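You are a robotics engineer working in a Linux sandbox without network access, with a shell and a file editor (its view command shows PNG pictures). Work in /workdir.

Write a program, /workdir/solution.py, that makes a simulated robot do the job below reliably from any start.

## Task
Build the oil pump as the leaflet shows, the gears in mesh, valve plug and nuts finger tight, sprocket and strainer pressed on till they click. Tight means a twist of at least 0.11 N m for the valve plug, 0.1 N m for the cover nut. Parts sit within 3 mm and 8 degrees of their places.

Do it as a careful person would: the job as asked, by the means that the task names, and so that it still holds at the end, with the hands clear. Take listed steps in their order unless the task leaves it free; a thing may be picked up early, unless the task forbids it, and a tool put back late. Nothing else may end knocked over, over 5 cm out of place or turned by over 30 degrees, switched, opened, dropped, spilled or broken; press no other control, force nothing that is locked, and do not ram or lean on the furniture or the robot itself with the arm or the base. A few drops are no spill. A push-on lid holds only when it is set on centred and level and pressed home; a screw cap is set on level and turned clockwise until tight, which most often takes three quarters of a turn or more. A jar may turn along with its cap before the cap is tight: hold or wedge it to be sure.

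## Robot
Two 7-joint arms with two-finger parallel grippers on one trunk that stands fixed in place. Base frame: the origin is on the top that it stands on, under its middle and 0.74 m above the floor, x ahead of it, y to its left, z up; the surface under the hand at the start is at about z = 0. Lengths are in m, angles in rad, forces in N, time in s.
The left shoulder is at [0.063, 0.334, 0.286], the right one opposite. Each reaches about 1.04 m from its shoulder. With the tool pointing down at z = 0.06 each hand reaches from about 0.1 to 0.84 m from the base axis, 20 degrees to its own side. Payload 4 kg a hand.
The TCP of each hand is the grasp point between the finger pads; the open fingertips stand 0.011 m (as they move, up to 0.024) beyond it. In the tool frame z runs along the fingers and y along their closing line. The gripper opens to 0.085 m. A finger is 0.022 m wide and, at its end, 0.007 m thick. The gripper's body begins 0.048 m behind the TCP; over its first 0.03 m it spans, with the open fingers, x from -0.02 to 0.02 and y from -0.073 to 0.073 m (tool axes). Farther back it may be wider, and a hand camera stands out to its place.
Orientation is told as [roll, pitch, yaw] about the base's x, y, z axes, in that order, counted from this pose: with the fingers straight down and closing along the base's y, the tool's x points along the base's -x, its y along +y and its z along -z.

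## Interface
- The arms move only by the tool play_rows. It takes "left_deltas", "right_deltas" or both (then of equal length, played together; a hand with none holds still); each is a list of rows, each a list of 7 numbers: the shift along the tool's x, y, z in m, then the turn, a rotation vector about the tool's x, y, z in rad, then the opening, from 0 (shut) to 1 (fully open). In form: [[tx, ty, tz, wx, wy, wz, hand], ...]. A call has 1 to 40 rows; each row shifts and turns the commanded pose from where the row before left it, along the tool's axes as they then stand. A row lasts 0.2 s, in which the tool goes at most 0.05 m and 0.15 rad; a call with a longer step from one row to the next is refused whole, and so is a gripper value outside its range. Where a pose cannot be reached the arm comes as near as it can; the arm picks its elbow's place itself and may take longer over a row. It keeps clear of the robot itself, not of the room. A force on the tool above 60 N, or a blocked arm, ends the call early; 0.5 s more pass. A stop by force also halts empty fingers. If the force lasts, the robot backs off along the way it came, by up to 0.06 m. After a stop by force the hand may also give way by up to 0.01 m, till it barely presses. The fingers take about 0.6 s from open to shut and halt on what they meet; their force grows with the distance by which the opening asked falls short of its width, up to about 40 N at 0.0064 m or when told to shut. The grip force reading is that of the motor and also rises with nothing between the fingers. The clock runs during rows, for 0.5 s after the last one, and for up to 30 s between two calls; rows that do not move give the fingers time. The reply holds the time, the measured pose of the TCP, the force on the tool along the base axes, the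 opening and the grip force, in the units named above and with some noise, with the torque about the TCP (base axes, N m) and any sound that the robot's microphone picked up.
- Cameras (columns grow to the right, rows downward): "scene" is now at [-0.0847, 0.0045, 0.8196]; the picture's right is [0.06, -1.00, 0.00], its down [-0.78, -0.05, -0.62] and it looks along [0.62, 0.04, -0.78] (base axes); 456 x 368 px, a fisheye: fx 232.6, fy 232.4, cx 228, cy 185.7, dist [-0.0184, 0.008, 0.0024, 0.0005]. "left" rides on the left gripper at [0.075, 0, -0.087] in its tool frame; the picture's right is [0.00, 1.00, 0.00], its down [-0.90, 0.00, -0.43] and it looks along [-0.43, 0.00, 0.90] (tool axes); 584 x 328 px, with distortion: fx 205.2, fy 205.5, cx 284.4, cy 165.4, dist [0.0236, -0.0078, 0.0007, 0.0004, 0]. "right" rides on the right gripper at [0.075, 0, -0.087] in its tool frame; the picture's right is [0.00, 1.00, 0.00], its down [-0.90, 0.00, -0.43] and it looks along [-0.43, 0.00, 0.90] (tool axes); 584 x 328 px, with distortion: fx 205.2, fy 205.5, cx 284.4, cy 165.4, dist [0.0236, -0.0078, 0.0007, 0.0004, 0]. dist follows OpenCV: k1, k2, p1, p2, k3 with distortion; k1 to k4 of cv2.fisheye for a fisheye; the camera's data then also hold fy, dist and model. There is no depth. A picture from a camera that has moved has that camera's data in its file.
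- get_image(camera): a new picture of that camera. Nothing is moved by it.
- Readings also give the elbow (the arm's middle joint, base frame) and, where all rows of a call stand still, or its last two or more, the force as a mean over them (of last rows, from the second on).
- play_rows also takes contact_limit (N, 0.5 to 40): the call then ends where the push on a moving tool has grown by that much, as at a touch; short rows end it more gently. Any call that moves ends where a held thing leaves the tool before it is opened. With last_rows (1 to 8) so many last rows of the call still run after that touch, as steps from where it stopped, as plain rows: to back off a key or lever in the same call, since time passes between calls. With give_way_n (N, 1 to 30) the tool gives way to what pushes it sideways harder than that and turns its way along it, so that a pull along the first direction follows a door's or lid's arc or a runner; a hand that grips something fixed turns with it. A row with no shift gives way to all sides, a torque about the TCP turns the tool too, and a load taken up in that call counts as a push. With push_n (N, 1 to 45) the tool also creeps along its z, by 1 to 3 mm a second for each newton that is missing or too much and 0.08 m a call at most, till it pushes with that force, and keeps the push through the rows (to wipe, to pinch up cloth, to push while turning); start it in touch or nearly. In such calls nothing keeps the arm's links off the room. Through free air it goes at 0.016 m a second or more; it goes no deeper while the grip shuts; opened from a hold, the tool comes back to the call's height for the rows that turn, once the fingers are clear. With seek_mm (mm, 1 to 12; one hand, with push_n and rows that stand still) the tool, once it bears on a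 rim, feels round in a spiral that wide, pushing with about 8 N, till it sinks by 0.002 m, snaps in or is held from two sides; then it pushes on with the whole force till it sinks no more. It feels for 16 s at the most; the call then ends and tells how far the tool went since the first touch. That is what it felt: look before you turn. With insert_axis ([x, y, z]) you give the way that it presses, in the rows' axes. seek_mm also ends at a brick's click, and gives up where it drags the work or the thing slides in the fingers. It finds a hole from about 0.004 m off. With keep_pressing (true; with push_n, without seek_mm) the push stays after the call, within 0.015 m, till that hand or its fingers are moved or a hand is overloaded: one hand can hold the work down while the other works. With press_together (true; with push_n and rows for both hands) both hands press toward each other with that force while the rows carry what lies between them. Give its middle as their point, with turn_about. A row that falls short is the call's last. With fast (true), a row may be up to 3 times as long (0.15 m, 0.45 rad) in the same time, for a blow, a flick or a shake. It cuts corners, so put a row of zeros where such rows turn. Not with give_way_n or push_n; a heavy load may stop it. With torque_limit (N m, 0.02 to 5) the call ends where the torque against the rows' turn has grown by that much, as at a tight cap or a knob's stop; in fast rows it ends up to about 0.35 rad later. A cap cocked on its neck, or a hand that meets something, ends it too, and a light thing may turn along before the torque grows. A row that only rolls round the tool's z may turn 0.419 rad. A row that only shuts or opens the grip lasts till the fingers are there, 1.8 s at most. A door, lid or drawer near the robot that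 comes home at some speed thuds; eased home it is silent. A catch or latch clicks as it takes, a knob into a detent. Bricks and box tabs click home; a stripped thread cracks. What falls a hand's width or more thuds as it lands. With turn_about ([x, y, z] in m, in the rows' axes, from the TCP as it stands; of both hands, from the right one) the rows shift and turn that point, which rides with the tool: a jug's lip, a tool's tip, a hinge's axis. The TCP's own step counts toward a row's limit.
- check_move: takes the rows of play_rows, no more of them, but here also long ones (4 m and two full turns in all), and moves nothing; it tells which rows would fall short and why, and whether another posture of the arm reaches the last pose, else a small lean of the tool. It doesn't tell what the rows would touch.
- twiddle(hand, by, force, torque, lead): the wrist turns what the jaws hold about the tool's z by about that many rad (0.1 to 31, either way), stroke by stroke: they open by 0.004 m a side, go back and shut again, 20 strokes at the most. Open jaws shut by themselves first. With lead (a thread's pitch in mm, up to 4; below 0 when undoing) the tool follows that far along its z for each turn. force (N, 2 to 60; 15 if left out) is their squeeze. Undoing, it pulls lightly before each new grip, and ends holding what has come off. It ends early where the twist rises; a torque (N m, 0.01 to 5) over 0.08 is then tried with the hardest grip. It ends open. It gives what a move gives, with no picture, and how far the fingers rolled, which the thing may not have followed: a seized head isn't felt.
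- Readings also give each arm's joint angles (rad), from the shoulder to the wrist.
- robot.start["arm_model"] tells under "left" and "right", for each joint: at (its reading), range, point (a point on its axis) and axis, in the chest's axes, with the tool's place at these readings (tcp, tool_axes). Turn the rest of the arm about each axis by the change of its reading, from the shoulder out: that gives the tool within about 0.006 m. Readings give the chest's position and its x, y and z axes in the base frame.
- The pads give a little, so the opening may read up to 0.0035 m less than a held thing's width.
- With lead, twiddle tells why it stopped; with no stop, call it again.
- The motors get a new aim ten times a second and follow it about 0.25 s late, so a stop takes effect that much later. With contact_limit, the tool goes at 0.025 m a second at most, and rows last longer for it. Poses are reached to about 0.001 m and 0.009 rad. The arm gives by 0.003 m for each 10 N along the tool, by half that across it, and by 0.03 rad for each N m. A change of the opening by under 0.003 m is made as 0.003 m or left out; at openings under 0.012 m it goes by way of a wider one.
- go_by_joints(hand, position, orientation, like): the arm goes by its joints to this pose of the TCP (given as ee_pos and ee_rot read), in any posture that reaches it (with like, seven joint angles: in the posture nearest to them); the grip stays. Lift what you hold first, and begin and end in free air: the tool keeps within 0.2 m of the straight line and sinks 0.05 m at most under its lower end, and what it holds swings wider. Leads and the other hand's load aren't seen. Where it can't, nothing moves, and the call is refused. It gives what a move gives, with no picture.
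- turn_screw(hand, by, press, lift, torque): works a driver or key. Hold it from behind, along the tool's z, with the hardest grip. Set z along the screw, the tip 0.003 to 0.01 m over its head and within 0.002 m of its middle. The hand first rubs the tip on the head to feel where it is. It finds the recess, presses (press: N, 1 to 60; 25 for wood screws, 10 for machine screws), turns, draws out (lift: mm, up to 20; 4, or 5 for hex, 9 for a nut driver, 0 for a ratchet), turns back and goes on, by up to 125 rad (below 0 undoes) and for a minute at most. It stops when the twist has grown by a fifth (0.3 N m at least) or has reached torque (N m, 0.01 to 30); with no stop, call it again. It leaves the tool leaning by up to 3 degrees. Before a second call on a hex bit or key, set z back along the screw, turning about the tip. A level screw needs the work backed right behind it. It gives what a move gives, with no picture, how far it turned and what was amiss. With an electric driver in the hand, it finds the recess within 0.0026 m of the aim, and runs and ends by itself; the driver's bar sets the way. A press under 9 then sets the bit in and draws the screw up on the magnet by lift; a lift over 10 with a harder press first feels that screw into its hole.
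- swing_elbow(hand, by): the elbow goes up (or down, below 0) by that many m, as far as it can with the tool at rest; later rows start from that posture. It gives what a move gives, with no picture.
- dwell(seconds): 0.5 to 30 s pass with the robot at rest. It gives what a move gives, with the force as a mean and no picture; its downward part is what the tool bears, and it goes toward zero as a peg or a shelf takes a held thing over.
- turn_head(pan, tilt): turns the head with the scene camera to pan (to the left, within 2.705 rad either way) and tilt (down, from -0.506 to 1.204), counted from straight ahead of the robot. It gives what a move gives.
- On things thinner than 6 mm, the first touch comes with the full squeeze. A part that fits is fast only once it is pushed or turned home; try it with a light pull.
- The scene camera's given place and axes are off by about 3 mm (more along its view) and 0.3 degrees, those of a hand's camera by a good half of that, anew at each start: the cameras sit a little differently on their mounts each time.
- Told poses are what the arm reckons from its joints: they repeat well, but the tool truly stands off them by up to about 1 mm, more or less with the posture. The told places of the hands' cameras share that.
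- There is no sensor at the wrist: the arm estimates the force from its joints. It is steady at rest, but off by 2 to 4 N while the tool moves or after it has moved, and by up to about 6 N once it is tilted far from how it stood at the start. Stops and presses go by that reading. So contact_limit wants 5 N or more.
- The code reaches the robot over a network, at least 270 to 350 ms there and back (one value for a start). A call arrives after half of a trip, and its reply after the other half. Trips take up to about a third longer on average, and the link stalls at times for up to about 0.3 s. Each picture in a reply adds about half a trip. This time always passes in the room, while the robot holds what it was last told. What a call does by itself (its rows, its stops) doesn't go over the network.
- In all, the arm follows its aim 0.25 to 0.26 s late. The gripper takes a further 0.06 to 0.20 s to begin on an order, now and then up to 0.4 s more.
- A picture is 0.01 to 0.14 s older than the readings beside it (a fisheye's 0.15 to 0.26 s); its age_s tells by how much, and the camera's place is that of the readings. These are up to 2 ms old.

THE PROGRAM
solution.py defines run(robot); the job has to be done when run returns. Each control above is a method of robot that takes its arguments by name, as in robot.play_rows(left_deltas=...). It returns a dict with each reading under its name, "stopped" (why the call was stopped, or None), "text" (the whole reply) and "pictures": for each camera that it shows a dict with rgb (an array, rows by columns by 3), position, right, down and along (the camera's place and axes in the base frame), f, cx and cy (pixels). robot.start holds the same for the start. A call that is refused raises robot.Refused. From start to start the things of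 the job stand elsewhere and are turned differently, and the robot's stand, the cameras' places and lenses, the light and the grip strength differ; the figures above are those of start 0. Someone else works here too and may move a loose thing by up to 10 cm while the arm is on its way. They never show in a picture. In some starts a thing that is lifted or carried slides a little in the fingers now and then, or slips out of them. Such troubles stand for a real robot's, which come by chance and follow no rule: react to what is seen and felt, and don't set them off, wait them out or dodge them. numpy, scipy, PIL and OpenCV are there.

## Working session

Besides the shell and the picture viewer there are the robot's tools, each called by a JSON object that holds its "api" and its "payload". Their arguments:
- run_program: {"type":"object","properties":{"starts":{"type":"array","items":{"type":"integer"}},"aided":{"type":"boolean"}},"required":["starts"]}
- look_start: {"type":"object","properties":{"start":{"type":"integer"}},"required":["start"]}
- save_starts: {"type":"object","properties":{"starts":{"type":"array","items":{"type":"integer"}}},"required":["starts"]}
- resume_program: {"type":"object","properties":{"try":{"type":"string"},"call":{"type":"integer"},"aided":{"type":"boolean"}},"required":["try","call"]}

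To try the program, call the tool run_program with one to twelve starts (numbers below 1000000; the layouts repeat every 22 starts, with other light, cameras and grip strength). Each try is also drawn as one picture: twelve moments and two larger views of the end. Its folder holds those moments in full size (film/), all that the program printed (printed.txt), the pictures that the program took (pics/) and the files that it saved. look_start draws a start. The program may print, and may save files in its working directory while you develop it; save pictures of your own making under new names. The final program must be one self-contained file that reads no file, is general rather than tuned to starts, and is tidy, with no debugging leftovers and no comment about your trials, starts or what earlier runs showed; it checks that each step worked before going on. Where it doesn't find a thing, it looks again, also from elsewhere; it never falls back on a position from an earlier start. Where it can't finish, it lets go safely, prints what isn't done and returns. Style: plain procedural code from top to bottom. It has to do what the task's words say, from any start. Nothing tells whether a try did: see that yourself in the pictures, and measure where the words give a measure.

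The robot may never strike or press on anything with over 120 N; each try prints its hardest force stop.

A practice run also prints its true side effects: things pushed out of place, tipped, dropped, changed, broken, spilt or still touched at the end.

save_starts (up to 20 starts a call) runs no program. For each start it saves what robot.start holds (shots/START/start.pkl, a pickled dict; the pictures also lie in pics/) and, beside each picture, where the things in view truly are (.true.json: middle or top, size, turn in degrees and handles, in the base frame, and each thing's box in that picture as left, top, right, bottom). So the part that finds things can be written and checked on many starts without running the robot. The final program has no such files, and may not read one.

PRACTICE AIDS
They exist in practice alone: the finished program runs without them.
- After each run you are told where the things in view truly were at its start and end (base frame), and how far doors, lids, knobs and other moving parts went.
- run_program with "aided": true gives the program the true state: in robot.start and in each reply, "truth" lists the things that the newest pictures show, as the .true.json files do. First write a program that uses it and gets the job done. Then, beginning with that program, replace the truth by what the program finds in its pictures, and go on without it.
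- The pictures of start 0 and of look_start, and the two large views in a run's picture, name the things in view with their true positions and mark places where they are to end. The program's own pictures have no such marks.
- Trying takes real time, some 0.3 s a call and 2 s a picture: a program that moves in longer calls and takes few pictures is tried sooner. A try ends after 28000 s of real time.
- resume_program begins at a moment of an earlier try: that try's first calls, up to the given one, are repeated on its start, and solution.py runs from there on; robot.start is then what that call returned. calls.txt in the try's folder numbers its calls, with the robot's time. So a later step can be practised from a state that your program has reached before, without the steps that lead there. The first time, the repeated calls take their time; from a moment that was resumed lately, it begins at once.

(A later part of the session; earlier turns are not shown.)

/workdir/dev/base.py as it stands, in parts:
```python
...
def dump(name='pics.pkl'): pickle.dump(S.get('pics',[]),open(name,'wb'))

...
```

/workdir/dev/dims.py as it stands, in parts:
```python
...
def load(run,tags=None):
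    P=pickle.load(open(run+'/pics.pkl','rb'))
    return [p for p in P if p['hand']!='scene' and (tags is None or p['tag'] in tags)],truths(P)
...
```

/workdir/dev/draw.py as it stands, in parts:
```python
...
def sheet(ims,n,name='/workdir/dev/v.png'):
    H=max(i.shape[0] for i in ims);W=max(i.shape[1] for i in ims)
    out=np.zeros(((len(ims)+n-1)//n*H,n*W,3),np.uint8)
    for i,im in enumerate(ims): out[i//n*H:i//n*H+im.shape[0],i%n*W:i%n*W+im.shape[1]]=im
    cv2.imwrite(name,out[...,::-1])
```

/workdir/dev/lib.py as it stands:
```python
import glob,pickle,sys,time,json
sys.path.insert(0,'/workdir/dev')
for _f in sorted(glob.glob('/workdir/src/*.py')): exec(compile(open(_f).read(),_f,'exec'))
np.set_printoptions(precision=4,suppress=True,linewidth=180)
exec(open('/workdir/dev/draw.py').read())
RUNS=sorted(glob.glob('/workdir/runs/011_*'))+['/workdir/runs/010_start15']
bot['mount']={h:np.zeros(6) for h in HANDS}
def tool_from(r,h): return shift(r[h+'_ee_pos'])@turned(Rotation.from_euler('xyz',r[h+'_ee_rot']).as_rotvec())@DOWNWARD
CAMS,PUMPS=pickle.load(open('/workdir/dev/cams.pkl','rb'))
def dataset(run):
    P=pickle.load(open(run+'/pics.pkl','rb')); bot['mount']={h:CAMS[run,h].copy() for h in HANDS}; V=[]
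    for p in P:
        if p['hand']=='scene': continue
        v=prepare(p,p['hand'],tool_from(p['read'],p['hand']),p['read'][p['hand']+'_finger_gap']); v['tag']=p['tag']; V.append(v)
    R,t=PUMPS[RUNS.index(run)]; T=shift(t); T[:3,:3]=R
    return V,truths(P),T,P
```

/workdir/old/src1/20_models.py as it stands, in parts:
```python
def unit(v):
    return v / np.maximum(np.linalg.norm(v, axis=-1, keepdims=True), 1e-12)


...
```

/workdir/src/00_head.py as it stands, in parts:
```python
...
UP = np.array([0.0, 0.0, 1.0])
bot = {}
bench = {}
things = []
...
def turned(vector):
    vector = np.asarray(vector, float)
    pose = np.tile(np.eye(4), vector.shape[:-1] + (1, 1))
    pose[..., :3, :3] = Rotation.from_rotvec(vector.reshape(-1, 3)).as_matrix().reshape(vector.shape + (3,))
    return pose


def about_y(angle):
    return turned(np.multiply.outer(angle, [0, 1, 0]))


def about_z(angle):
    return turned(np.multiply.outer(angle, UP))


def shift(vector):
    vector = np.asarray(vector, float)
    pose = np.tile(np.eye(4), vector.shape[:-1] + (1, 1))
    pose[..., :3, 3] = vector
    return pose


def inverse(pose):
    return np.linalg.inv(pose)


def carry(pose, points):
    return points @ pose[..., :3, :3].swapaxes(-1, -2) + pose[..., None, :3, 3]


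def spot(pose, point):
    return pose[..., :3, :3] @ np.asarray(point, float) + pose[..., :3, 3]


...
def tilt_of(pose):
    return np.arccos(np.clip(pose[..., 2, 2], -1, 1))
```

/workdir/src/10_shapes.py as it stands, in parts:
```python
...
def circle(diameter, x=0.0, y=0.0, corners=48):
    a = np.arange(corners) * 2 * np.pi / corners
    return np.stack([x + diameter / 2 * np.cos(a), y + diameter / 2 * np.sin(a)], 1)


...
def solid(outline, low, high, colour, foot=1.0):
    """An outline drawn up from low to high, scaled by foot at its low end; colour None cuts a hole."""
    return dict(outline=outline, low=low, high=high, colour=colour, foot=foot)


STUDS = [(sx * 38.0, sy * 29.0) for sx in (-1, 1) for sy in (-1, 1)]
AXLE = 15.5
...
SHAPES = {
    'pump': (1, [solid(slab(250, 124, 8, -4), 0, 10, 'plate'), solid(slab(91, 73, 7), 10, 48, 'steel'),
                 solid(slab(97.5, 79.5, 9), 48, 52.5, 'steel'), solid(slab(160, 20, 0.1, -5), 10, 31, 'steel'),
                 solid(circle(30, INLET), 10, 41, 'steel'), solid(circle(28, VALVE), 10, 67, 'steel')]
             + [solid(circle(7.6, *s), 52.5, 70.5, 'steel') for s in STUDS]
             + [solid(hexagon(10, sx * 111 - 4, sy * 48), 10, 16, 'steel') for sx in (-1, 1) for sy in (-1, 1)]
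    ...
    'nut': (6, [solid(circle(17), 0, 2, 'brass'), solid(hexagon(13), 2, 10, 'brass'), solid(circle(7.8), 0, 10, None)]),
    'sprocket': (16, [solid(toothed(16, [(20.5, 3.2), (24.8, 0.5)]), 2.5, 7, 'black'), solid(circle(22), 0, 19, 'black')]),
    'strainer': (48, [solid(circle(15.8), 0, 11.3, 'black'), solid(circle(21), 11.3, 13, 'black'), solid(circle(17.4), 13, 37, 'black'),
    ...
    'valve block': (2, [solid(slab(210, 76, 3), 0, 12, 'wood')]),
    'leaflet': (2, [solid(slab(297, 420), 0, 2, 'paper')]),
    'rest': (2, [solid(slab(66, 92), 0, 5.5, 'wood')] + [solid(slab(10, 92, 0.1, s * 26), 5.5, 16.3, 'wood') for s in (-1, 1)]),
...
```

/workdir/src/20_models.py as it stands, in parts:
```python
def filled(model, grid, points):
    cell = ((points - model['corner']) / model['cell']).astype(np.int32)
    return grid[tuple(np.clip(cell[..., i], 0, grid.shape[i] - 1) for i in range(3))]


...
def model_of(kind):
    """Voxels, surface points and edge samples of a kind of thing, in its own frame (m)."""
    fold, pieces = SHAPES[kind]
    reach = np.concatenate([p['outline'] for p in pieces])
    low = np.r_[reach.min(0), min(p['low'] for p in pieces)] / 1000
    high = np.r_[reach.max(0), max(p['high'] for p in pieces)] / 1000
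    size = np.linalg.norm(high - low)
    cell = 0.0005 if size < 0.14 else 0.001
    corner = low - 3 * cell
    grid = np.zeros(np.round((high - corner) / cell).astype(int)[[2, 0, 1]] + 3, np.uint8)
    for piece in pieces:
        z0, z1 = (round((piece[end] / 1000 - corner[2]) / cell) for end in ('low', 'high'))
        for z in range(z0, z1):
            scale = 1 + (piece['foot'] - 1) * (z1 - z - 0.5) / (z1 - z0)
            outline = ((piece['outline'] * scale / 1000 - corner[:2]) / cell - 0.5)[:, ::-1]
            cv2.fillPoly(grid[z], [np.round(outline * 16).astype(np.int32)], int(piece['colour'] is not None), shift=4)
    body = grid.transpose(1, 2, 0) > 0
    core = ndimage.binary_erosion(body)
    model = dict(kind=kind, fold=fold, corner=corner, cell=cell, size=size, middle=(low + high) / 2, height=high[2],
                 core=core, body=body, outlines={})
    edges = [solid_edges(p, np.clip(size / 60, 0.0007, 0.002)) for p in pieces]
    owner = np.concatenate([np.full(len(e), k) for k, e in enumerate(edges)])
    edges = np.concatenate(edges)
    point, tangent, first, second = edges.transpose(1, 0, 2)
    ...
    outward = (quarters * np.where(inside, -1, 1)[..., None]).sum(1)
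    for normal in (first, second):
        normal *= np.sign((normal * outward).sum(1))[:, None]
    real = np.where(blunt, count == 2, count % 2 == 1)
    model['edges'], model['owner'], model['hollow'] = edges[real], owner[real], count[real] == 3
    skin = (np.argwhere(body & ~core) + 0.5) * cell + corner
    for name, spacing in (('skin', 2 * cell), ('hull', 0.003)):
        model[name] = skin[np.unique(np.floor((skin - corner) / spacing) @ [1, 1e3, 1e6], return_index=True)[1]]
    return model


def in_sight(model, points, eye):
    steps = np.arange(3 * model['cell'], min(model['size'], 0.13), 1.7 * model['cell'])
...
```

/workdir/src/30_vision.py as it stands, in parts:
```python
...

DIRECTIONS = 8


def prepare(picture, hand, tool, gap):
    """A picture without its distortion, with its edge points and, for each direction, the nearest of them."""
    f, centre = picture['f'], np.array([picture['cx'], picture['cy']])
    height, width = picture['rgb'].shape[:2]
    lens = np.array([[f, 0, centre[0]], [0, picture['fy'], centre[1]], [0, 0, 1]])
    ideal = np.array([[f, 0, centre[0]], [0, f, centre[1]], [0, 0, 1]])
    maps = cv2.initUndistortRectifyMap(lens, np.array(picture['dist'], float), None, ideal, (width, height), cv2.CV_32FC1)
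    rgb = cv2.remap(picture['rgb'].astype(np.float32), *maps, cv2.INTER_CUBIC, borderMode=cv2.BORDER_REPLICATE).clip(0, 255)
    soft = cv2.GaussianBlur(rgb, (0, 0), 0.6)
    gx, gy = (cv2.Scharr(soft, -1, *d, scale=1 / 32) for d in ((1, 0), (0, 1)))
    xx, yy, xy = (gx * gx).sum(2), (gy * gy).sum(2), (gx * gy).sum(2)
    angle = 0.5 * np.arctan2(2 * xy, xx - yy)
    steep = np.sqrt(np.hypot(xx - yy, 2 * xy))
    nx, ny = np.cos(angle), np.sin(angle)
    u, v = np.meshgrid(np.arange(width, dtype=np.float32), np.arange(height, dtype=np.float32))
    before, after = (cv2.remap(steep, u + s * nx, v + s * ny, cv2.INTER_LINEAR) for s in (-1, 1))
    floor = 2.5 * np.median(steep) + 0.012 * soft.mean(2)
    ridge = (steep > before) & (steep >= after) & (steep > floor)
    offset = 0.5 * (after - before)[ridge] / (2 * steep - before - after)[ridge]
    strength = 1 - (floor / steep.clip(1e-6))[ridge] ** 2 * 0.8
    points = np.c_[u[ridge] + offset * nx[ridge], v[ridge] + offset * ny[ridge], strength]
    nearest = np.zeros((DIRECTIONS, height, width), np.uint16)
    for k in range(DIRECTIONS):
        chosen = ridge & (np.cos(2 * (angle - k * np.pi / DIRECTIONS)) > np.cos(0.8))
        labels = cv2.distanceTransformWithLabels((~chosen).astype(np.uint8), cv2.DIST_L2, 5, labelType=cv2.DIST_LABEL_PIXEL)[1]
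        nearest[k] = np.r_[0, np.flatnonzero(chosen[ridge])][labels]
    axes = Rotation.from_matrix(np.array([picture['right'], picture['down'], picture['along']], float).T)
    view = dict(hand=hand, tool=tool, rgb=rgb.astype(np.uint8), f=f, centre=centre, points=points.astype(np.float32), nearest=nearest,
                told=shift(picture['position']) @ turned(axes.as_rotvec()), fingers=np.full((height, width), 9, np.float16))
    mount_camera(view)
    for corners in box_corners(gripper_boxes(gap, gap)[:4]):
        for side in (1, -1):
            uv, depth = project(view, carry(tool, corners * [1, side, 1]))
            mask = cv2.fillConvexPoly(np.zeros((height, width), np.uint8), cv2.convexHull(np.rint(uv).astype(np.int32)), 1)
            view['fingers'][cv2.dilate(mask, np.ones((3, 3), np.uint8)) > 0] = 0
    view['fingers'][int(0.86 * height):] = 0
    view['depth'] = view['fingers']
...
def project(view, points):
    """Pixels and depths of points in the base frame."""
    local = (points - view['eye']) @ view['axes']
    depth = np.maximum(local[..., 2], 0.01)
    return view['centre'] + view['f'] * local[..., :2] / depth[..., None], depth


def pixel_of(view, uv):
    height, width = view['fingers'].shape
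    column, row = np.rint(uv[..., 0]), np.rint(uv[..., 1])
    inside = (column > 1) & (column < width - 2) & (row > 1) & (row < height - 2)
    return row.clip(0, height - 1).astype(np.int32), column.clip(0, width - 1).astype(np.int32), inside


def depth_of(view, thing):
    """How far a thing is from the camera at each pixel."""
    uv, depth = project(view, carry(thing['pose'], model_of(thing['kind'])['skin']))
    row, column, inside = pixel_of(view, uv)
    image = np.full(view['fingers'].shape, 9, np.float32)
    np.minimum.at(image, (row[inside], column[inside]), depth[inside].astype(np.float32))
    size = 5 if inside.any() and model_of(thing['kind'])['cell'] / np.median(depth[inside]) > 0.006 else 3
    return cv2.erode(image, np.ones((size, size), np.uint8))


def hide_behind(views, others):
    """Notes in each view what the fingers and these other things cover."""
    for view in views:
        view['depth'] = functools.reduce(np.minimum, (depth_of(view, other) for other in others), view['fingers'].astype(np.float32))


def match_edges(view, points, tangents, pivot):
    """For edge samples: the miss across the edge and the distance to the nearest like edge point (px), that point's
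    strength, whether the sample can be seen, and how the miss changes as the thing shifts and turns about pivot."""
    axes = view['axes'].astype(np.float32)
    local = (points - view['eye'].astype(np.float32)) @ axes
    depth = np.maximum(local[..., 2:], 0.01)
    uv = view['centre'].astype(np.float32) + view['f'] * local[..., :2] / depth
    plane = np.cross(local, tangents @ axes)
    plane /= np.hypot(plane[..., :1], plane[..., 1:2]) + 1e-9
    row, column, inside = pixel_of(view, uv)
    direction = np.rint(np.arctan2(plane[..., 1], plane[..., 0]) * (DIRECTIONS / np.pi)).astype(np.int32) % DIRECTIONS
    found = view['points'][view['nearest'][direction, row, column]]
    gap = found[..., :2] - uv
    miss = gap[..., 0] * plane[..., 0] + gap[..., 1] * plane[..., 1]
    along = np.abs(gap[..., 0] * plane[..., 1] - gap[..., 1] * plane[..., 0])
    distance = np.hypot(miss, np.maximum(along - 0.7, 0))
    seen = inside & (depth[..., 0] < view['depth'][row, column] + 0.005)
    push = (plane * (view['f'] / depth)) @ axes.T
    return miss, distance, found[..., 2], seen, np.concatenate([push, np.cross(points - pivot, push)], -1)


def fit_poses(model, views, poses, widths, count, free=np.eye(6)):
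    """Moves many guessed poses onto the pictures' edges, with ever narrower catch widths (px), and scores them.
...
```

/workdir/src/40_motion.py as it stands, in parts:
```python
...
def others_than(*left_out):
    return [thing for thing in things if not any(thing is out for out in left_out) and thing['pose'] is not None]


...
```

```bash
cd /workdir && python3 - <<'EOF'
import re
p='src/30_vision.py'; s=open(p).read()
s=s.replace('''DIRECTIONS = 8

''','''DIRECTIONS = 8

# Each colour against the mat's: the logarithms of red over green, blue over green and green, and their spreads.
COLOURS = {
    'mat': ((0.0, 0.0, -0.1), (0.05, 0.05, 0.45)),
    'grey': ((0.29, 0.17, 0.0), (0.07, 0.06, 0.6)),
    'black': ((0.27, 0.19, -1.15), (0.1, 0.1, 0.4)),
    'plate': ((0.08, 0.46, -0.45), (0.07, 0.07, 0.4)),
    'blue': ((-0.08, 0.78, -0.9), (0.1, 0.18, 0.55)),
    'wood': ((0.57, -0.25, -0.05), (0.07, 0.08, 0.45)),
    'brass': ((0.32, -0.4, -0.2), (0.1, 0.28, 0.5)),
    'red': ((1.2, -0.08, -0.65), (0.17, 0.08, 0.35)),
}
LABELS = list(COLOURS) + ['dim', 'unknown']


def label_colours(rgb):
    """Each pixel's place in LABELS. Mirroring steel shows as a dim patch of the ground's own colour."""
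    soft = cv2.GaussianBlur(rgb, (0, 0), 0.7) + 12
    green = (soft[..., 1] > 1.08 * soft[..., 0]) & (soft[..., 1] > 1.1 * soft[..., 2])
    if green.sum() > 3000:
        bot['mat'] = np.median(soft[green], 0)
    level = np.log(soft / bot['mat'])
    tone = level - level[..., 1:2] * np.float32([1, 0, 1])
    labels = np.argmin([(((tone[..., [0, 2, 1]] - np.float32(mean)) / np.float32(spread)) ** 2).sum(-1) + 2 * np.log(spread).sum()
                        for mean, spread in COLOURS.values()], 0).astype(np.uint8)
    ground = (labels == LABELS.index('mat')) | (labels == LABELS.index('plate'))
    labels[ground & (soft[..., 1] < 0.82 * cv2.medianBlur(soft[..., 1].clip(0, 255).astype(np.uint8), 41))] = LABELS.index('dim')
    return labels

''')
s=s.replace("fingers=np.full((height, width), 9, np.float16))","fingers=np.full((height, width), 9, np.float16),\n                labels=label_colours(rgb))")
open(p,'w').write(s)
p='src/10_shapes.py'; s=open(p).read()
s=s.replace("""    'leaflet': (2,""","""    'column': (48, [solid(circle(112), 0, 230, 'paper')]),
    'leaflet': (2,""").replace("solid(circle(22), 0, 19, 'black')","solid(circle(23.8), 0, 19, 'black')")
open(p,'w').write(s)
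EOF
cat > src/35_find.py <<'EOF'


# ---------------------------------------------------------------- finding things

LOOKS = {'steel': ('grey', 'black'), 'mirror': ('grey', 'black', 'dim'), 'black': ('black', 'grey', 'dim'), 'plate': ('plate', 'blue', 'dim'),
         'blue': ('blue',), 'wood': ('wood',), 'brass': ('brass',), 'red': ('red',), 'paper': LABELS[1:], None: ()}
LEANING = {'pump': (0,), 'gear block': (0,), 'valve block': (0,), 'rest': (0,), 'gasket': (0, 0.25, 0.5), 'cover': (0, 0.25, 0.5, np.pi),
           'spindle': (0, 0.4, 0.8, 1.2, 1.57), 'spring': (0, 0.4, 0.8, 1.2, 1.57), 'idler gear': (0, 0.4, 0.8, 1.2, 1.57)}
FLAT = np.eye(6)[[0, 1, 5]]
VOXEL = 0.004


@functools.cache
def colours_of(kind):
    """For each label, whether this kind of thing shows it."""
    return np.array([any(label in LOOKS[piece['colour']] for piece in SHAPES[kind][1]) for label in LABELS])


@functools.cache
def attitudes(kind):
    """Poses in which a kind of thing may lie, with its middle over the origin and its lowest point on the mat."""
    model = model_of(kind)
    pitch = 2 * np.pi / model['fold']
    spins = np.linspace(0, pitch, max(1, round(pitch / (0.17 if model['size'] > 0.1 else 0.3))), endpoint=False)
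    poses = []
    for tilt in LEANING.get(kind, (0, 0.4, 0.8, 1.2, 1.65, 2.1, np.pi)):
        for heading in np.linspace(0, 2 * np.pi, max(1, round(16 * np.sin(tilt))), endpoint=False):
            poses += list(about_z(heading) @ about_y(tilt) @ about_z(spins - heading) @ shift(-model['middle']))
    return np.array([shift(-carry(pose, model['hull'])[:, 2].min() * UP) @ pose for pose in poses])


def views_on(views, place, count):
    """The nearest views in which a place is in the picture and mostly uncovered."""
    worth = []
    for view in views:
        uv, depth = project(view, place + 0.008 * np.r_[np.eye(3), -np.eye(3)[:2]])
        row, column, inside = pixel_of(view, uv)
        worth.append((inside & (depth < view['depth'][row, column] + 0.012)).mean() / np.linalg.norm(view['eye'] - place))
    return [views[k] for k in np.argsort(worth)[::-1][:count] if worth[k] > 0]


def strange_voxels(views, low, high):
    """Voxels between two corners that show neither as mat nor as a known thing, with each label's share of the views."""
    shape = np.r_[np.ceil((high - low) / VOXEL).astype(int), 13]
    cells = np.indices(shape, np.int16).reshape(3, -1).T
    points = (cells + np.float32(0.5)) * VOXEL + np.float32([*low, 0])
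    counts = np.zeros((len(cells), len(LABELS)), np.uint8)
    for view in views:
        uv, depth = project(view, points)
        row, column, inside = pixel_of(view, uv)
        seen = np.flatnonzero(inside & (depth < np.minimum(view['depth'][row, column], 0.5)))
        counts[seen, view['fresh'][row[seen], column[seen]]] += 1
        keep = counts[:, 0] < 3 + 0.5 * counts[:, 1:-1].sum(1)
        cells, points, counts = cells[keep], points[keep], counts[keep]
    shares = counts / (counts[:, :-1].sum(1, keepdims=True) + np.float32(0.5) * counts[:, -1:] + 1)
    return dict(corner=np.r_[low, 0], cell=VOXEL, shape=shape, cells=cells, shares=shares)


def colour_share(kind, pose, views):
    """How much of a thing's outline in the views is filled by its own colours."""
    model = model_of(kind)
    own = every_pixel = 0
    for view in views:
        uv, depth = project(view, carry(pose, model['hull']))
        row, column, inside = pixel_of(view, uv)
        labels = view['labels'][row, column][inside & (depth < view['depth'][row, column] + 0.005)]
        own, every_pixel = own + colours_of(kind)[labels].sum(), every_pixel + len(labels)
    return own / (every_pixel + 0.1 * len(model['hull']))


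def footing(kind, pose, others):
    """How far a thing floats over what is under it, and how much of it lies inside the mat or other things."""
    points = carry(pose, model_of(kind)['hull'])
    drops = np.arange(0, 0.03, 0.001)
    sunk = points[None] - drops[:, None, None] * UP
    touch, inside = sunk[..., 2] < 0.0005, points[:, 2] < -0.002
    for other in others:
        model = model_of(other['kind'])
        if np.linalg.norm(spot(other['pose'], model['middle']) - points.mean(0)) < (model['size'] + model_of(kind)['size']) / 2:
            touch |= filled(model, model['body'], carry(inverse(other['pose']), sunk))
            inside |= filled(model, model['core'], carry(inverse(other['pose']), points))
    return drops[np.r_[touch.any(1)[:-1], True].argmax()], inside.mean()


def judge(kind, poses, views, others):
    """The likeliest of some guessed poses after a fine fit, with its score."""
    model = model_of(kind)
    poses, scores = fit_poses(model, views, poses, (2, 1.5, 1.5, 1, 1), 250, FLAT if LEANING.get(kind) == (0,) else np.eye(6))
    best = dict(kind=kind, pose=poses[0], score=0)
    for k in np.argsort(-scores):
        if scores[k] > best['score']:
            floating, inside = footing(kind, poses[k], others)
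            score = scores[k] * min(1, 0.25 + colour_share(kind, poses[k], views)) * (1 - 0.04 * tilt_of(poses[k]))
            score *= np.interp(floating, (0.003, 0.012), (1, 0.5 if model['size'] < 0.1 else 0.9)) * np.interp(inside, (0.1, 0.4), (1, 0.3))
            best = dict(kind=kind, pose=poses[k], score=score) if score > best['score'] else best
    return best


def candidates(kind, views, voxels, count):
    """Fits a kind of thing at so many places where its colours gather."""
    model = model_of(kind)
    votes = np.zeros(voxels['shape'], np.float32)
    votes[tuple(voxels['cells'].T)] = voxels['shares'] @ colours_of(kind)
    votes = ndimage.gaussian_filter(votes, 0.6)
    width = np.ptp(model['hull'][:, 1])
    heat = ndimage.uniform_filter(votes, np.clip([width / VOXEL, width / VOXEL, model['height'] / VOXEL], 2, [99, 99, 5]).astype(int))[..., :9].max(2)
    probes = model['hull'][np.random.default_rng(0).permutation(len(model['hull']))[:50]]
    probes = carry(attitudes(kind), probes)
    span = np.linspace(-1, 1, 9 if model['size'] > 0.2 else 7 if model['size'] > 0.1 else 5) * max(0.005, 0.25 * model['size'])
    levels = (0,) if LEANING.get(kind) == (0,) else (0, 0.009, 0.016)
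    offsets = np.array([[x, y, z] for x in span for y in span for z in levels])
    rows, columns = np.indices(heat.shape)
    found = []
    for _ in range(count):
        peak = np.unravel_index(heat.argmax(), heat.shape)
        if heat[peak] < 0.12:
            break
        heat[np.hypot(rows - peak[0], columns - peak[1]) * VOXEL < max(0.012, 0.3 * model['size'])] = 0
        places = voxels['corner'] + np.r_[np.add(peak, 0.5) * VOXEL, 0] + offsets
        fill = np.array([filled(voxels, votes, probes + place).mean(1) for place in places])
        chosen = np.argsort(-fill.ravel())[:20]
        chosen = np.r_[chosen, (fill.argmax(0) * len(probes) + np.arange(len(probes)))[np.argsort(-fill.max(0))[:100]]]
        poses = shift(places[chosen // len(probes)]) @ attitudes(kind)[chosen % len(probes)]
        near = views_on(views, spot(poses[0], model['middle']), 5)
        if near:
            widths = (8, 6, 5, 4, 3, 2) if model['size'] > 0.1 else (4, 3, 2.5, 2, 1.5)
            poses, scores = fit_poses(model, near, poses, widths, 90 if model['size'] > 0.1 else 60, FLAT if len(levels) == 1 else np.eye(6))
            found.append(judge(kind, poses[np.argsort(-scores)[:10]], near, others_than()))
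    return found


def find(wanted, views, low, high, enough=0.24):
    """Gives poses to those of the wanted things that the views show between two corners, the surest first."""
    wanted = [thing for thing in wanted if thing['pose'] is None]
    if not wanted:
        return
    hide_behind(views, others_than())
    voxels = strange_voxels(views, np.maximum(low, bench['low']), np.minimum(high, bench['high']))
    kinds = [thing['kind'] for thing in wanted]
    found = [guess for kind in dict.fromkeys(kinds) for guess in candidates(kind, views, voxels, len(wanted) + 3)]
    DEBUG.append(found)
    for guess in sorted(found, key=lambda option: -option['score']):
        thing = next((thing for thing in wanted if thing['kind'] == guess['kind'] and thing['pose'] is None), None)
        if thing and guess['score'] > enough and footing(guess['kind'], guess['pose'], others_than())[1] < 0.2:
            thing.update(guess)


def find_leaflet(leaflet, views):
    """The leaflet leans on its stand at the bench's far side, facing the robot."""
    places = [[x, y, 0.134] for x in bench['high'][0] - np.arange(0.1, 0.24, 0.02) for y in np.mean([bench['low'], bench['high']], 0)[1] + np.arange(-0.16, 0.17, 0.02)]
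    poses = (shift(places)[:, None] @ about_z(np.array([-0.06, 0.06])) @ about_y(-1.047)).reshape(-1, 4, 4)
    poses, scores = fit_poses(model_of('leaflet'), views, poses, (16, 12, 8, 6, 4, 3, 2), 90, FLAT)
    leaflet.update(pose=poses[scores.argmax()], score=scores.max())
EOF
python3 - <<'EOF'
p='/workdir/src/30_vision.py'; s=open(p).read()
old=s[s.index('def hide_behind'):s.index('def match_edges')]
new='''def hide_behind(views, others):
    """Notes in each view what the fingers and these other things cover, and which colours they don't account for."""
    for view in views:
        view['depth'], view['fresh'] = view['fingers'].astype(np.float32), view['labels'].copy()
        for other in others:
            depth = depth_of(view, other)
            view['depth'] = np.minimum(view['depth'], depth)
            covered = cv2.erode(depth, np.ones((3, 3), np.uint8)) < 9
            view['fresh'][covered & colours_of(other['kind'])[view['labels']]] = LABELS.index('unknown')


'''
open(p,'w').write(s.replace(old,new))
EOF
cat > dev/t8.py <<'EOF'
exec(open('/workdir/dev/lib.py').read())
DEBUG=[]
def err(a,b):
    m=model_of(a['kind']); d=np.linalg.norm(spot(a['pose'],m['middle'])-spot(b['pose'],m['middle']))*1e3
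    c=a['pose'][:3,2]@b['pose'][:3,2]
    if a['kind'] in('spindle','spring','idler gear','gasket'): c=abs(c)
    return d,np.degrees(np.arccos(min(1,c)))
for run in RUNS:
    n=run.split('start')[1]
    if len(sys.argv)>1 and n not in sys.argv[1:]: continue
    V,T,pump,P=dataset(run); _,W=pickle.load(open('/workdir/dev/seed_%s.pkl'%n,'rb'))
    bench.update(high=np.array([pump[0,3]+0.46,pump[1,3]+0.6]),low=np.array([pump[0,3]-0.34,pump[1,3]-0.6]))
    things[:]=[dict(kind='column',pose=shift(p)) for p in ((0.06,0.33,0),(0.06,-0.33,0),(-0.02,0,0))]+[dict(kind=w['kind'],pose=None) for w in W]
    t0=time.time(); of=lambda *k:[t for t in things if t['kind'] in k]; out=[]
    find_leaflet(of('leaflet')[0],V); t1=time.time()-t0
    for stage in (('pump',),('gasket','cover','gear block','valve block'),('rest','strainer','sprocket','drive gear','idler gear'),('spindle','spring','plug','piston','nut')):
        DEBUG.clear(); find(of(*stage),V,bench['low'],bench['high'])
        for k in stage:
            c=[(g['score'],min(err(g,w) for w in W if w['kind']==k)) for g in DEBUG[0] if g['kind']==k]
            false=max([s for s,e in c if e[0]>5 or e[1]>25]+[0])
            out.append(k[:5]+' '+','.join('MISS' if t['pose'] is None else '%.2f'%t['score']+('' if (e:=min(err(t,w) for w in W if w['kind']==k))[0]<1.5 and e[1]<6 else '[%.0fmm %.0fd]'%e) for t in of(k))+'/%.2f'%false)
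    L=of('leaflet')[0]
    print(n,'%.0f/%.0fs'%(t1,time.time()-t0),'leaf %.2f %.0fmm'%(L['score'],min(err(L,w) for w in W if w['kind']=='leaflet')[0]),' '.join(out),flush=True)
    pickle.dump(things,open('/workdir/dev/found_%s.pkl'%n,'wb'))
EOF
export OMP_NUM_THREADS=1 OPENBLAS_NUM_THREADS=1; (python3 dev/t8.py 0 1 > /tmp/a.txt 2>&1 &  python3 dev/t8.py 2 8 > /tmp/b.txt 2>&1; wait); cat /tmp/a.txt /tmp/b.txt
```

```text
0 1/23s leaf 0.63 2mm pump 0.51/0.19 gaske 0.66/0.15 cover 0.52/0.48 gear  0.81/0.44 valve 0.71/0.54 rest 0.54,0.37/0.28 strai 0.25[421mm 111d]/0.25 sproc MISS/0.22 drive 0.42/0.35 idler 0.46/0.28 spind 0.62/0.39 sprin MISS/0.00 plug 0.53/0.30 pisto 0.69[2mm 1d]/0.49 nut 0.58,0.57,0.55,0.53/0.35
1 1/20s leaf 0.54 2mm pump 0.43/0.15 gaske 0.56[2mm 1d]/0.27 cover 0.45/0.32 gear  0.52/0.36 valve 0.67/0.44 rest 0.64,0.64/0.27 strai 0.25[702mm 115d]/0.25 sproc 0.43/0.35 drive 0.38/0.30 idler 0.42/0.26 spind 0.49/0.47 sprin 0.44/0.18 plug 0.51/0.25 pisto 0.49[4mm 4d]/0.39 nut 0.52,0.51,0.48,0.36[3mm 48d]/0.36
2 1/22s leaf 0.62 2mm pump 0.46/0.15 gaske 0.64/0.06 cover 0.45/0.21 gear  0.61/0.41 valve 0.60/0.32 rest 0.53,0.53/0.43 strai MISS/0.20 sproc 0.35[762mm 63d]/0.35 drive 0.48/0.32 idler 0.47[4mm 18d]/0.36 spind 0.60/0.37 sprin 0.51/0.00 plug 0.50[2mm 2d]/0.25 pisto 0.58/0.42 nut 0.43[1mm 36d],0.42[2mm 3d],0.39[1mm 39d],0.39[1mm 39d]/0.43
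8 1/19s leaf 0.60 2mm pump 0.42/0.12 gaske 0.59/0.00 cover 0.54/0.29 gear  0.75/0.53 valve 0.83/0.60 rest 0.55,0.52/0.26 strai 0.34/0.24 sproc 0.51/0.19 drive 0.25[2mm 2d]/0.17 idler 0.46/0.22 spind 0.38[455mm 87d]/0.38 sprin 0.45/0.00 plug 0.59/0.30 pisto 0.63/0.51 nut 0.53[3mm 4d],0.52,0.51[2mm 2d],0.50/0.38
```

```bash
cd /workdir && cat > dev/t9.py <<'EOF'
exec(open('/workdir/dev/lib.py').read())
PAL=np.array([[0,90,0],[200,200,200],[0,0,0],[40,60,140],[0,120,255],[200,130,60],[255,255,0],[255,0,0],[120,0,120],[70,70,70]],np.uint8)
ims=[]
for n in sys.argv[1:]:
    run=[r for r in RUNS if r.endswith('start'+n)][0]
    V,T,pump,P=dataset(run); things[:]=pickle.load(open('/workdir/dev/found_%s.pkl'%n,'rb'))
    bench.update(high=np.array([pump[0,3]+0.46,pump[1,3]+0.6]),low=np.array([pump[0,3]-0.34,pump[1,3]-0.6]))
    hide_behind(V,[t for t in things if t['kind'] in('column','leaflet','pump','gasket','cover','gear block','valve block')])
    vox=strange_voxels(V,bench['low'],bench['high'])
    for labs in (('grey',),('black',),('dim',)):
        votes=np.zeros(vox['shape'],np.float32); votes[tuple(vox['cells'].T)]=vox['shares']@np.isin(LABELS,labs)
        im=cv2.applyColorMap((255*ndimage.gaussian_filter(votes,0.7)[::-1,::-1,:9].max(2)).astype(np.uint8),cv2.COLORMAP_INFERNO)[...,::-1]
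        ims.append(cv2.resize(im,(584,390)))
    ims+=[PAL[V[k]['fresh']] for k in (2,4,-5)]
sheet(ims,3)
EOF
python3 dev/t9.py 0 8
```

```text
(no output)
```

View /workdir/dev/v.png

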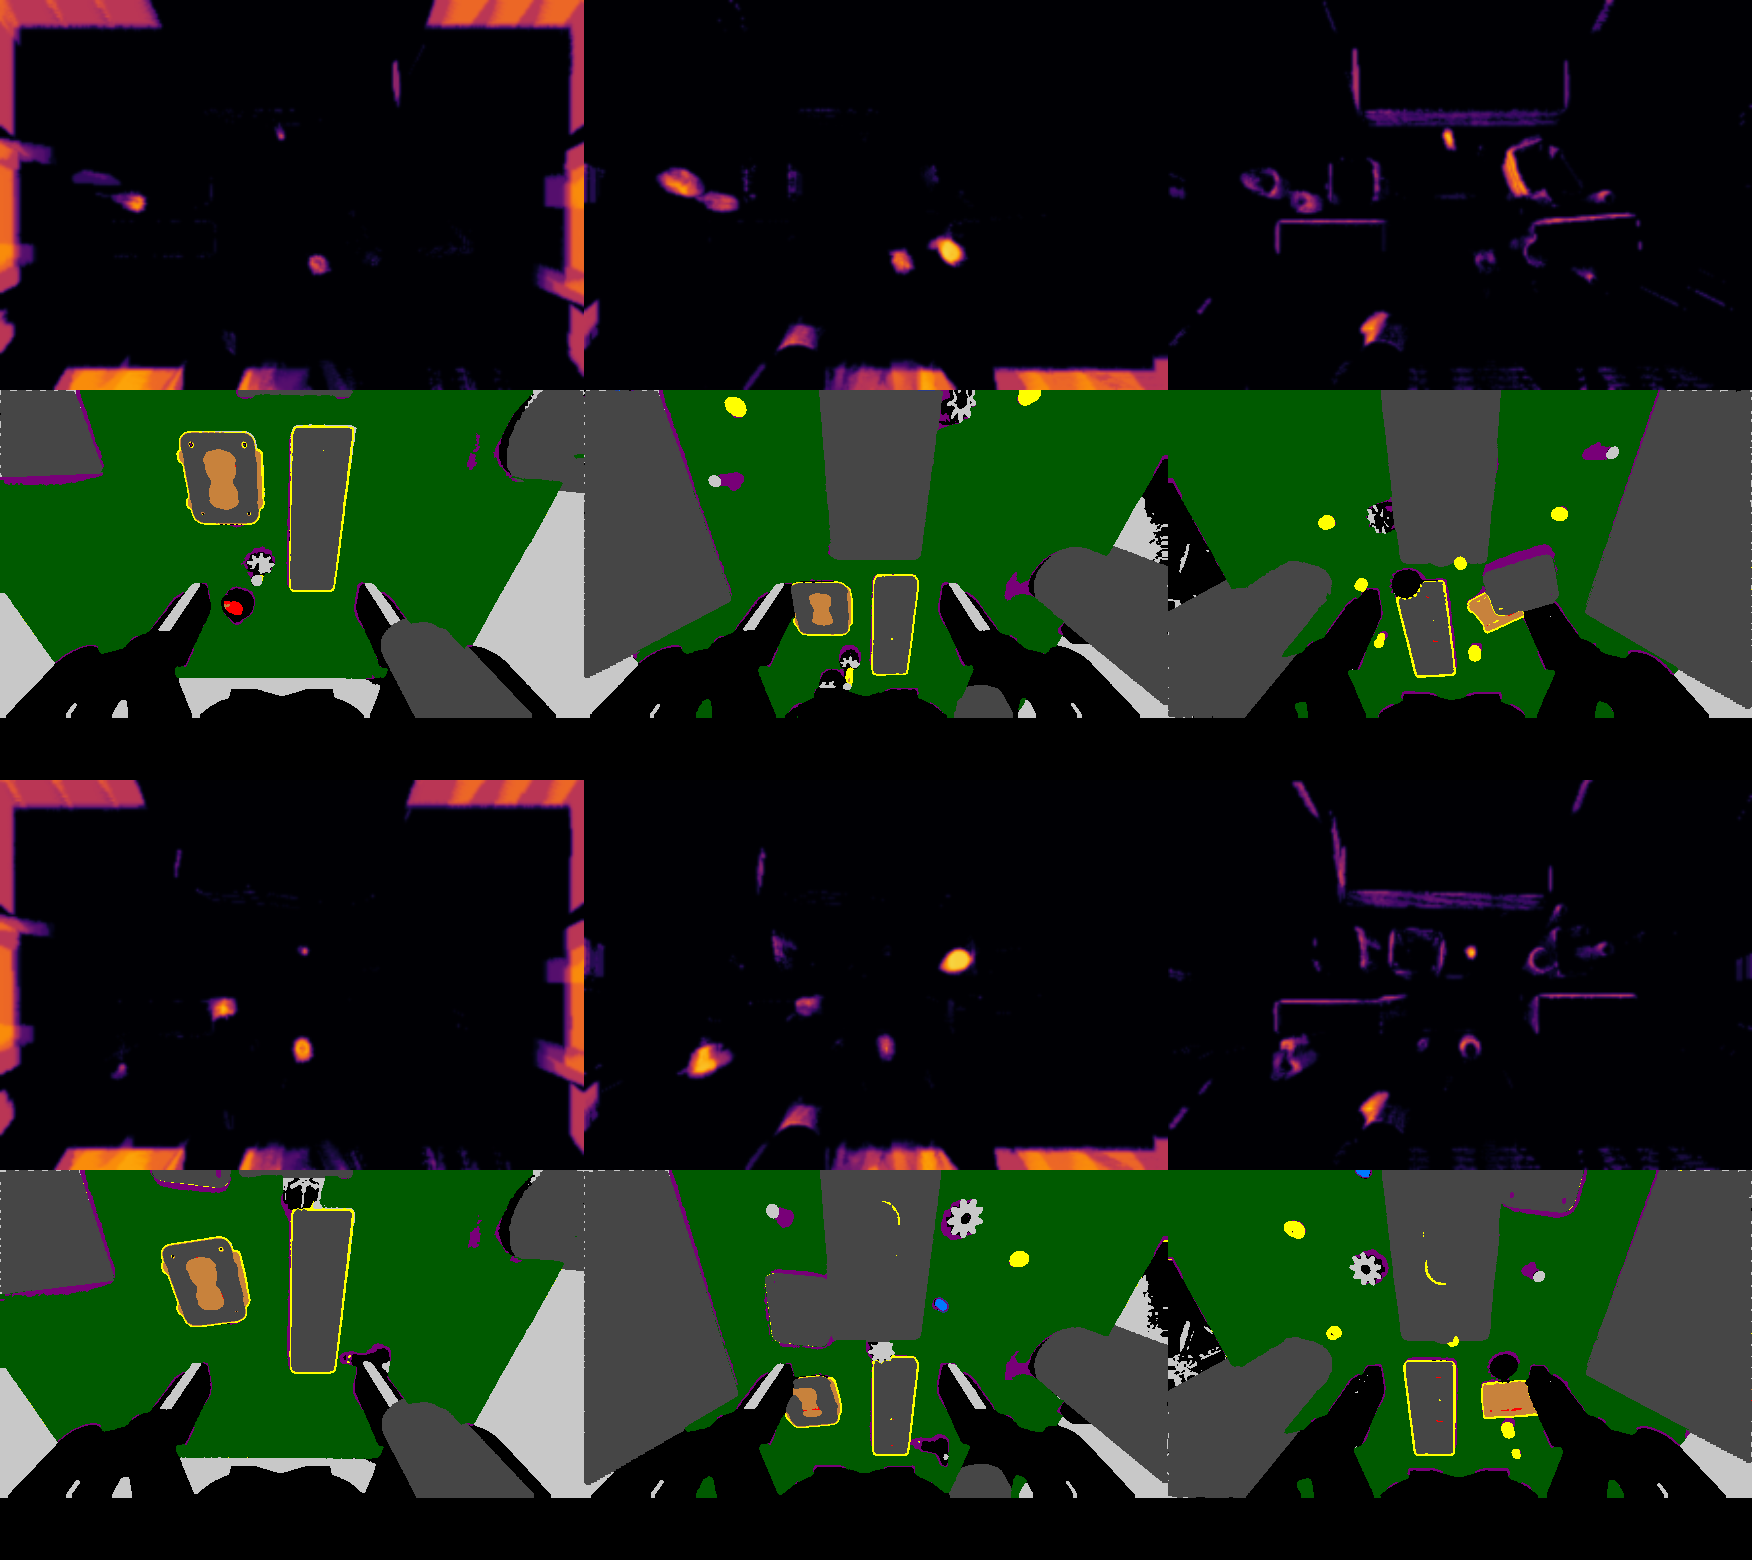

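```bash
cd /workdir && python3 - <<'EOF'
p='/workdir/src/20_models.py'; s=open(p).read()
s=s.replace("""    for piece in pieces:
        z0, z1""","""    for piece in pieces:
        paint = list(LOOKS).index(piece['colour'])
        z0, z1""").replace("int(piece['colour'] is not None), shift=4)","paint, shift=4)")
s=s.replace("""    return model


def in_sight""","""    paints = filled(model, grid.transpose(1, 2, 0), model['skin'])
    model['skins'] = {list(LOOKS)[paint]: model['skin'][paints == paint] for paint in np.unique(paints)}
    model['balance'] = np.argwhere(body).mean(0) * cell + corner
    return model


def in_sight""")
open(p,'w').write(s)

p='/workdir/src/10_shapes.py'; s=open(p).read()
s=s.replace("""STUDS = [""","""# How surely each material shows as each colour label.
LOOKS = {None: {}, 'steel': dict(grey=1, black=0.7), 'mirror': dict(grey=1, black=1, dim=0.6), 'black': dict(black=1, grey=0.6, dim=0.3),
         'plate': dict(plate=1), 'blue': dict(blue=1, plate=0.2), 'wood': dict(wood=1), 'brass': dict(brass=1), 'red': dict(red=1),
         'paper': dict(grey=1, black=1, plate=1, blue=1, wood=1, brass=1, red=1, dim=1)}
STUDS = [""")
open(p,'w').write(s)

p='/workdir/src/30_vision.py'; s=open(p).read()
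old=s[s.index('def depth_of'):s.index('def match_edges')]
new='''def depth_of(view, pose, skin, cell):
    """How far a surface is from the camera at each pixel."""
    uv, depth = project(view, carry(pose, skin))
    row, column, inside = pixel_of(view, uv)
    image = np.full(view['fingers'].shape, 9, np.float32)
    np.minimum.at(image, (row[inside], column[inside]), depth[inside].astype(np.float32))
    size = 5 if inside.any() and cell / np.median(depth[inside]) > 0.006 else 3
    return cv2.erode(image, np.ones((size, size), np.uint8))


def shows_as(material):
    return np.array([LOOKS[material].get(label, 0) for label in LABELS], np.float32)


def hide_behind(views, others):
    """Notes in each view what the fingers and these other things cover, and which colours they don't account for."""
    for view in views:
        view['depth'], view['fresh'] = view['fingers'].astype(np.float32), view['labels'].copy()
        rays = np.dstack([(np.indices(view['depth'].shape)[::-1].transpose(1, 2, 0) - view['centre']) / view['f'], np.ones(view['depth'].shape)]) @ view['axes'].T
        ground = view['eye'][:2] + rays[..., :2] * view['eye'][2] / np.maximum(-rays[..., 2:], 1e-3)
        known = ((ground < bench['low'] + 0.015) | (ground > bench['high'] - 0.015)).any(2) & (view['labels'] > 0)
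        for other in others:
            model = model_of(other['kind'])
            for material, skin in model['skins'].items():
                depth = depth_of(view, other['pose'], skin, model['cell'])
                view['depth'] = np.minimum(view['depth'], depth)
                known |= (cv2.erode(depth, np.ones((3, 3), np.uint8)) < 9) & (shows_as(material) > 0.5)[view['labels']]
        view['fresh'][known] = LABELS.index('unknown')


'''
open(p,'w').write(s.replace(old,new))

p='/workdir/src/35_find.py'; s=open(p).read()
s=s[:s.index('LOOKS = ')]+s[s.index('LEANING = '):]
s=s.replace('''    """For each label, whether this kind of thing shows it."""
    return np.array([any(label in LOOKS[piece['colour']] for piece in SHAPES[kind][1]) for label in LABELS])''','''    """For each label, how surely this kind of thing shows it."""
    return np.max([shows_as(material) for material in model_of(kind)['skins']], 0)''')
old=s[s.index('def colour_share'):s.index('def candidates')]
new='''def colour_share(kind, pose, views):
    """How much of a thing's outline in the views is filled by its own colours, unless other things account for them."""
    model = model_of(kind)
    own = every_pixel = 0
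    for view in views:
        uv, depth = project(view, carry(pose, model['hull']))
        row, column, inside = pixel_of(view, uv)
        seen = inside & (depth < view['depth'][row, column] + 0.005)
        own += sum(colours_of(kind)[view[name][row[seen], column[seen]]].sum() for name in ('labels', 'fresh')) / 2
        every_pixel += seen.sum()
    return own / (every_pixel + 0.1 * len(model['hull']))


def bodies_near(kind, pose, others):
    middle = spot(pose, model_of(kind)['middle'])
    for other in others:
        model = model_of(other['kind'])
        if np.linalg.norm(spot(other['pose'], model['middle']) - middle) < (model['size'] + model_of(kind)['size']) / 2 + 0.01:
            yield model, inverse(other['pose'])


def overlap(kind, pose, others):
    """How much of a thing would lie inside the mat or other things."""
    points = carry(pose, model_of(kind)['hull'])
    inside = points[:, 2] < -0.002
    for model, back in bodies_near(kind, pose, others):
        inside |= filled(model, model['core'], carry(back, points))
    return inside.mean()


def footing(kind, pose, others):
    """How far a thing floats over what is under it, and by how much its weight falls beside what bears it."""
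    points = carry(pose, model_of(kind)['skin' if model_of(kind)['size'] < 0.05 else 'hull'])
    drops = np.arange(-0.003, 0.02, 0.001)
    air, propped = points[:, 2], np.zeros(len(points), bool)
    for model, back in bodies_near(kind, pose, others):
        touch = filled(model, model['body'], carry(back, points - drops[:, None, None] * UP))
        air = np.where(touch.any(0), np.minimum(air, drops[touch.argmax(0)]), air)
        for nudge in 0.002 * np.r_[np.eye(3)[:2], -np.eye(3)]:
            propped |= filled(model, model['body'], carry(back, points + nudge))
    base = cv2.convexHull(np.float32(1000 * points[propped | (air < max(air.min(), 0) + 0.0008), :2]))
    return air.min(), -cv2.pointPolygonTest(base, (1000 * spot(pose, model_of(kind)['balance'])[:2]).tolist(), True) / 1000


def levelled(kind, pose, others):
    """The same pose, but standing level on what is under it."""
    model = model_of(kind)
    axis = pose[:3, 2] * np.sign(pose[2, 2])
    middle = spot(pose, model['middle'])
    pose = shift(middle + 0.003 * UP) @ turned(unit(np.cross(axis, UP)) * np.arccos(min(axis[2], 1))) @ shift(-middle) @ pose
    return shift(-footing(kind, pose, others)[0] * UP) @ pose


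def judge(kind, poses, views, others):
    """The likeliest of some guessed poses after a fine fit, with its score."""
    model = model_of(kind)
    widths, count = (2, 1.5, 1.5, 1, 1), 250
    options = list(zip(*fit_poses(model, views, poses, widths, count, FLAT if LEANING.get(kind) == (0,) else np.eye(6))))
    level = [levelled(kind, pose, others) for pose, _ in sorted(options, key=lambda option: -option[1]) if abs(pose[2, 2]) > 0.7][:4]
    if level and LEANING.get(kind) != (0,):
        poses, scores = fit_poses(model, views, np.array(level), widths, count, FLAT)
        options += zip(poses, 1.1 * scores)
    best = dict(kind=kind, pose=options[0][0], score=0)
    for pose, score in sorted(options, key=lambda option: -option[1]):
        if score > best['score']:
            floating, toppling = footing(kind, pose, others)
            doubt = 0.6 if model['size'] < 0.1 else 0.92
            score *= min(1, 0.3 + colour_share(kind, pose, views)) * np.interp(overlap(kind, pose, others), (0.1, 0.4), (1, 0.3))
            score *= np.interp(floating, (0.002, 0.01), (1, doubt)) * np.interp(toppling, (0.001, 0.004), (1, 0.5 + doubt / 2))
            best = dict(kind=kind, pose=pose, score=score) if score > best['score'] else best
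    return best


'''
s=s.replace(old,new).replace("footing(guess['kind'], guess['pose'], others_than())[1] < 0.2","overlap(guess['kind'], guess['pose'], others_than()) < 0.2").replace("len(wanted) + 3","len(wanted) + 5")
open(p,'w').write(s)
EOF
export OMP_NUM_THREADS=1 OPENBLAS_NUM_THREADS=1; (python3 dev/t8.py 0 1 5 6 14 15 > /tmp/a.txt 2>&1 &  python3 dev/t8.py 2 8 7 9 20 > /tmp/b.txt 2>&1; wait); cat /tmp/a.txt /tmp/b.txt
```

```text
/workdir/dev/t8.py:7: RuntimeWarning: invalid value encountered in arccos
  return d,np.degrees(np.arccos(min(1,c)))
0 1/33s leaf 0.63 2mm pump 0.51/0.11 gaske 0.68/0.00 cover 0.55/0.52 gear  0.81/0.44 valve 0.71/0.54 rest 0.54,0.40/0.30 strai 0.53/0.48 sproc 0.46/0.26 drive 0.46/0.22 idler 0.51/0.30 spind 0.57/0.27 sprin 0.53[4mm 19d]/0.08 plug 0.53/0.33 pisto 0.74[3mm 180d]/0.74 nut 0.60,0.60,0.59,0.57/0.38
1 1/27s leaf 0.54 2mm pump 0.43/0.14 gaske 0.58[2mm 1d]/0.25 cover 0.50/0.16 gear  0.52/0.36 valve 0.67/0.44 rest 0.64,0.64/0.46 strai 0.48/0.16 sproc 0.45/0.18 drive 0.39/0.33 idler 0.42/0.21 spind 0.46/0.35 sprin 0.47/0.16 plug 0.54/0.28 pisto 0.52[4mm 4d]/0.43 nut 0.55,0.55,0.54,0.47/0.44
14 1/26s leaf 0.51 16mm pump 0.49/0.11 gaske 0.62/0.21 cover 0.57/0.23 gear  0.78/0.53 valve 0.76/0.59 rest 0.47,0.47/0.33 strai 0.58/0.32 sproc 0.49/0.16 drive 0.49/0.22 idler 0.40[5mm 23d]/0.40 spind 0.43[463mm 32d]/0.43 sprin 0.62/0.15 plug 0.57/0.30 pisto 0.60[5mm 178d]/0.60 nut 0.54,0.50,0.49,0.49/0.35
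5 1/24s leaf 0.54 2mm pump 0.52/0.16 gaske 0.64/0.25 cover 0.67/0.58 gear  0.81/0.58 valve 0.79/0.47 rest 0.54,0.54/0.25 strai 0.50/0.25 sproc 0.49/0.20 drive 0.43/0.48 idler 0.56/0.23 spind 0.57[552mm 67d]/0.57 sprin 0.53/0.08 plug 0.62/0.35 pisto 0.71/0.69 nut 0.56,0.54,0.48,0.47/0.40
6 1/23s leaf 0.61 3mm pump 0.42/0.11 gaske 0.69/0.00 cover 0.68/0.63 gear  0.77/0.66 valve 0.67/0.44 rest 0.41,0.41/0.23 strai 0.44/0.18 sproc 0.42/0.27 drive 0.45/0.25 idler 0.46/0.30 spind 0.63/0.30 sprin 0.50/0.09 plug 0.54/0.32 pisto 0.70[2mm 180d]/0.70 nut 0.48,0.45[2mm 4d],0.45,0.38[2mm 19d]/0.45
15 1/24s leaf 0.58 1mm pump 0.51/0.15 gaske 0.62/0.29 cover 0.65[2mm 0d]/0.25 gear  0.53/0.43 valve 0.71/0.52 rest 0.55,0.55/0.18 strai 0.49/0.21 sproc 0.25/0.24 drive 0.50/0.35 idler 0.40/0.27 spind 0.53[334mm 8d]/0.53 sprin 0.57/0.00 plug 0.51[3mm 61d]/0.51 pisto 0.56[3mm 179d]/0.56 nut 0.57,0.56,0.51,0.42/0.49
/workdir/dev/t8.py:7: RuntimeWarning: invalid value encountered in arccos
  return d,np.degrees(np.arccos(min(1,c)))
2 1/33s leaf 0.62 2mm pump 0.46/0.16 gaske 0.63/0.25 cover 0.57[13mm 179d]/0.57 gear  0.61/0.41 valve 0.60/0.35 rest 0.53,0.53/0.43 strai 0.56/0.27 sproc 0.25/0.21 drive 0.55/0.33 idler 0.47[2mm 10d]/0.32 spind 0.63[248mm 84d]/0.63 sprin 0.52/0.09 plug 0.50[2mm 2d]/0.27 pisto 0.65[5mm 179d]/0.65 nut 0.45[1mm 36d],0.44,0.44,0.42[2mm 3d]/0.45
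20 1/27s leaf 0.62 1mm pump 0.54/0.15 gaske 0.53/0.19 cover 0.75/0.67 gear  0.71/0.48 valve 0.77/0.53 rest 0.48,0.48/0.27 strai 0.49/0.22 sproc 0.37/0.16 drive 0.51/0.23 idler 0.42/0.32 spind 0.65/0.29 sprin 0.50/0.09 plug 0.57/0.30 pisto 0.59[3mm 178d]/0.59 nut 0.56,0.56,0.56,0.54/0.31
7 1/25s leaf 0.59 1mm pump 0.49/0.11 gaske 0.62/0.25 cover 0.56/0.22 gear  0.53/0.34 valve 0.63/0.34 rest 0.47,0.47/0.35 strai 0.49/0.18 sproc 0.47/0.15 drive 0.43/0.36 idler 0.46/0.26 spind 0.57/0.45 sprin 0.46/0.07 plug 0.54/0.34 pisto 0.70[4mm 178d]/0.70 nut 0.57,0.55,0.54,0.50/0.44
8 1/24s leaf 0.60 2mm pump 0.45/0.14 gaske 0.60/0.21 cover 0.60/0.23 gear  0.75/0.53 valve 0.83/0.60 rest 0.55,0.52/0.27 strai 0.36/0.21 sproc 0.51/0.16 drive 0.31/0.22 idler 0.49/0.26 spind 0.35/0.22 sprin 0.48/0.08 plug 0.60/0.31 pisto 0.66[3mm 177d]/0.66 nut 0.56,0.55,0.55,0.55/0.42
9 1/24s leaf 0.57 1mm pump 0.47/0.15 gaske 0.67/0.21 cover 0.57/0.22 gear  0.81/0.59 valve 0.72/0.34 rest 0.61,0.61/0.40 strai 0.57/0.23 sproc 0.43/0.17 drive 0.55/0.24 idler 0.55/0.28 spind 0.54/0.34 sprin 0.58/0.11 plug 0.61/0.35 pisto 0.68[3mm 179d]/0.68 nut 0.55,0.55,0.54,0.52/0.38
```

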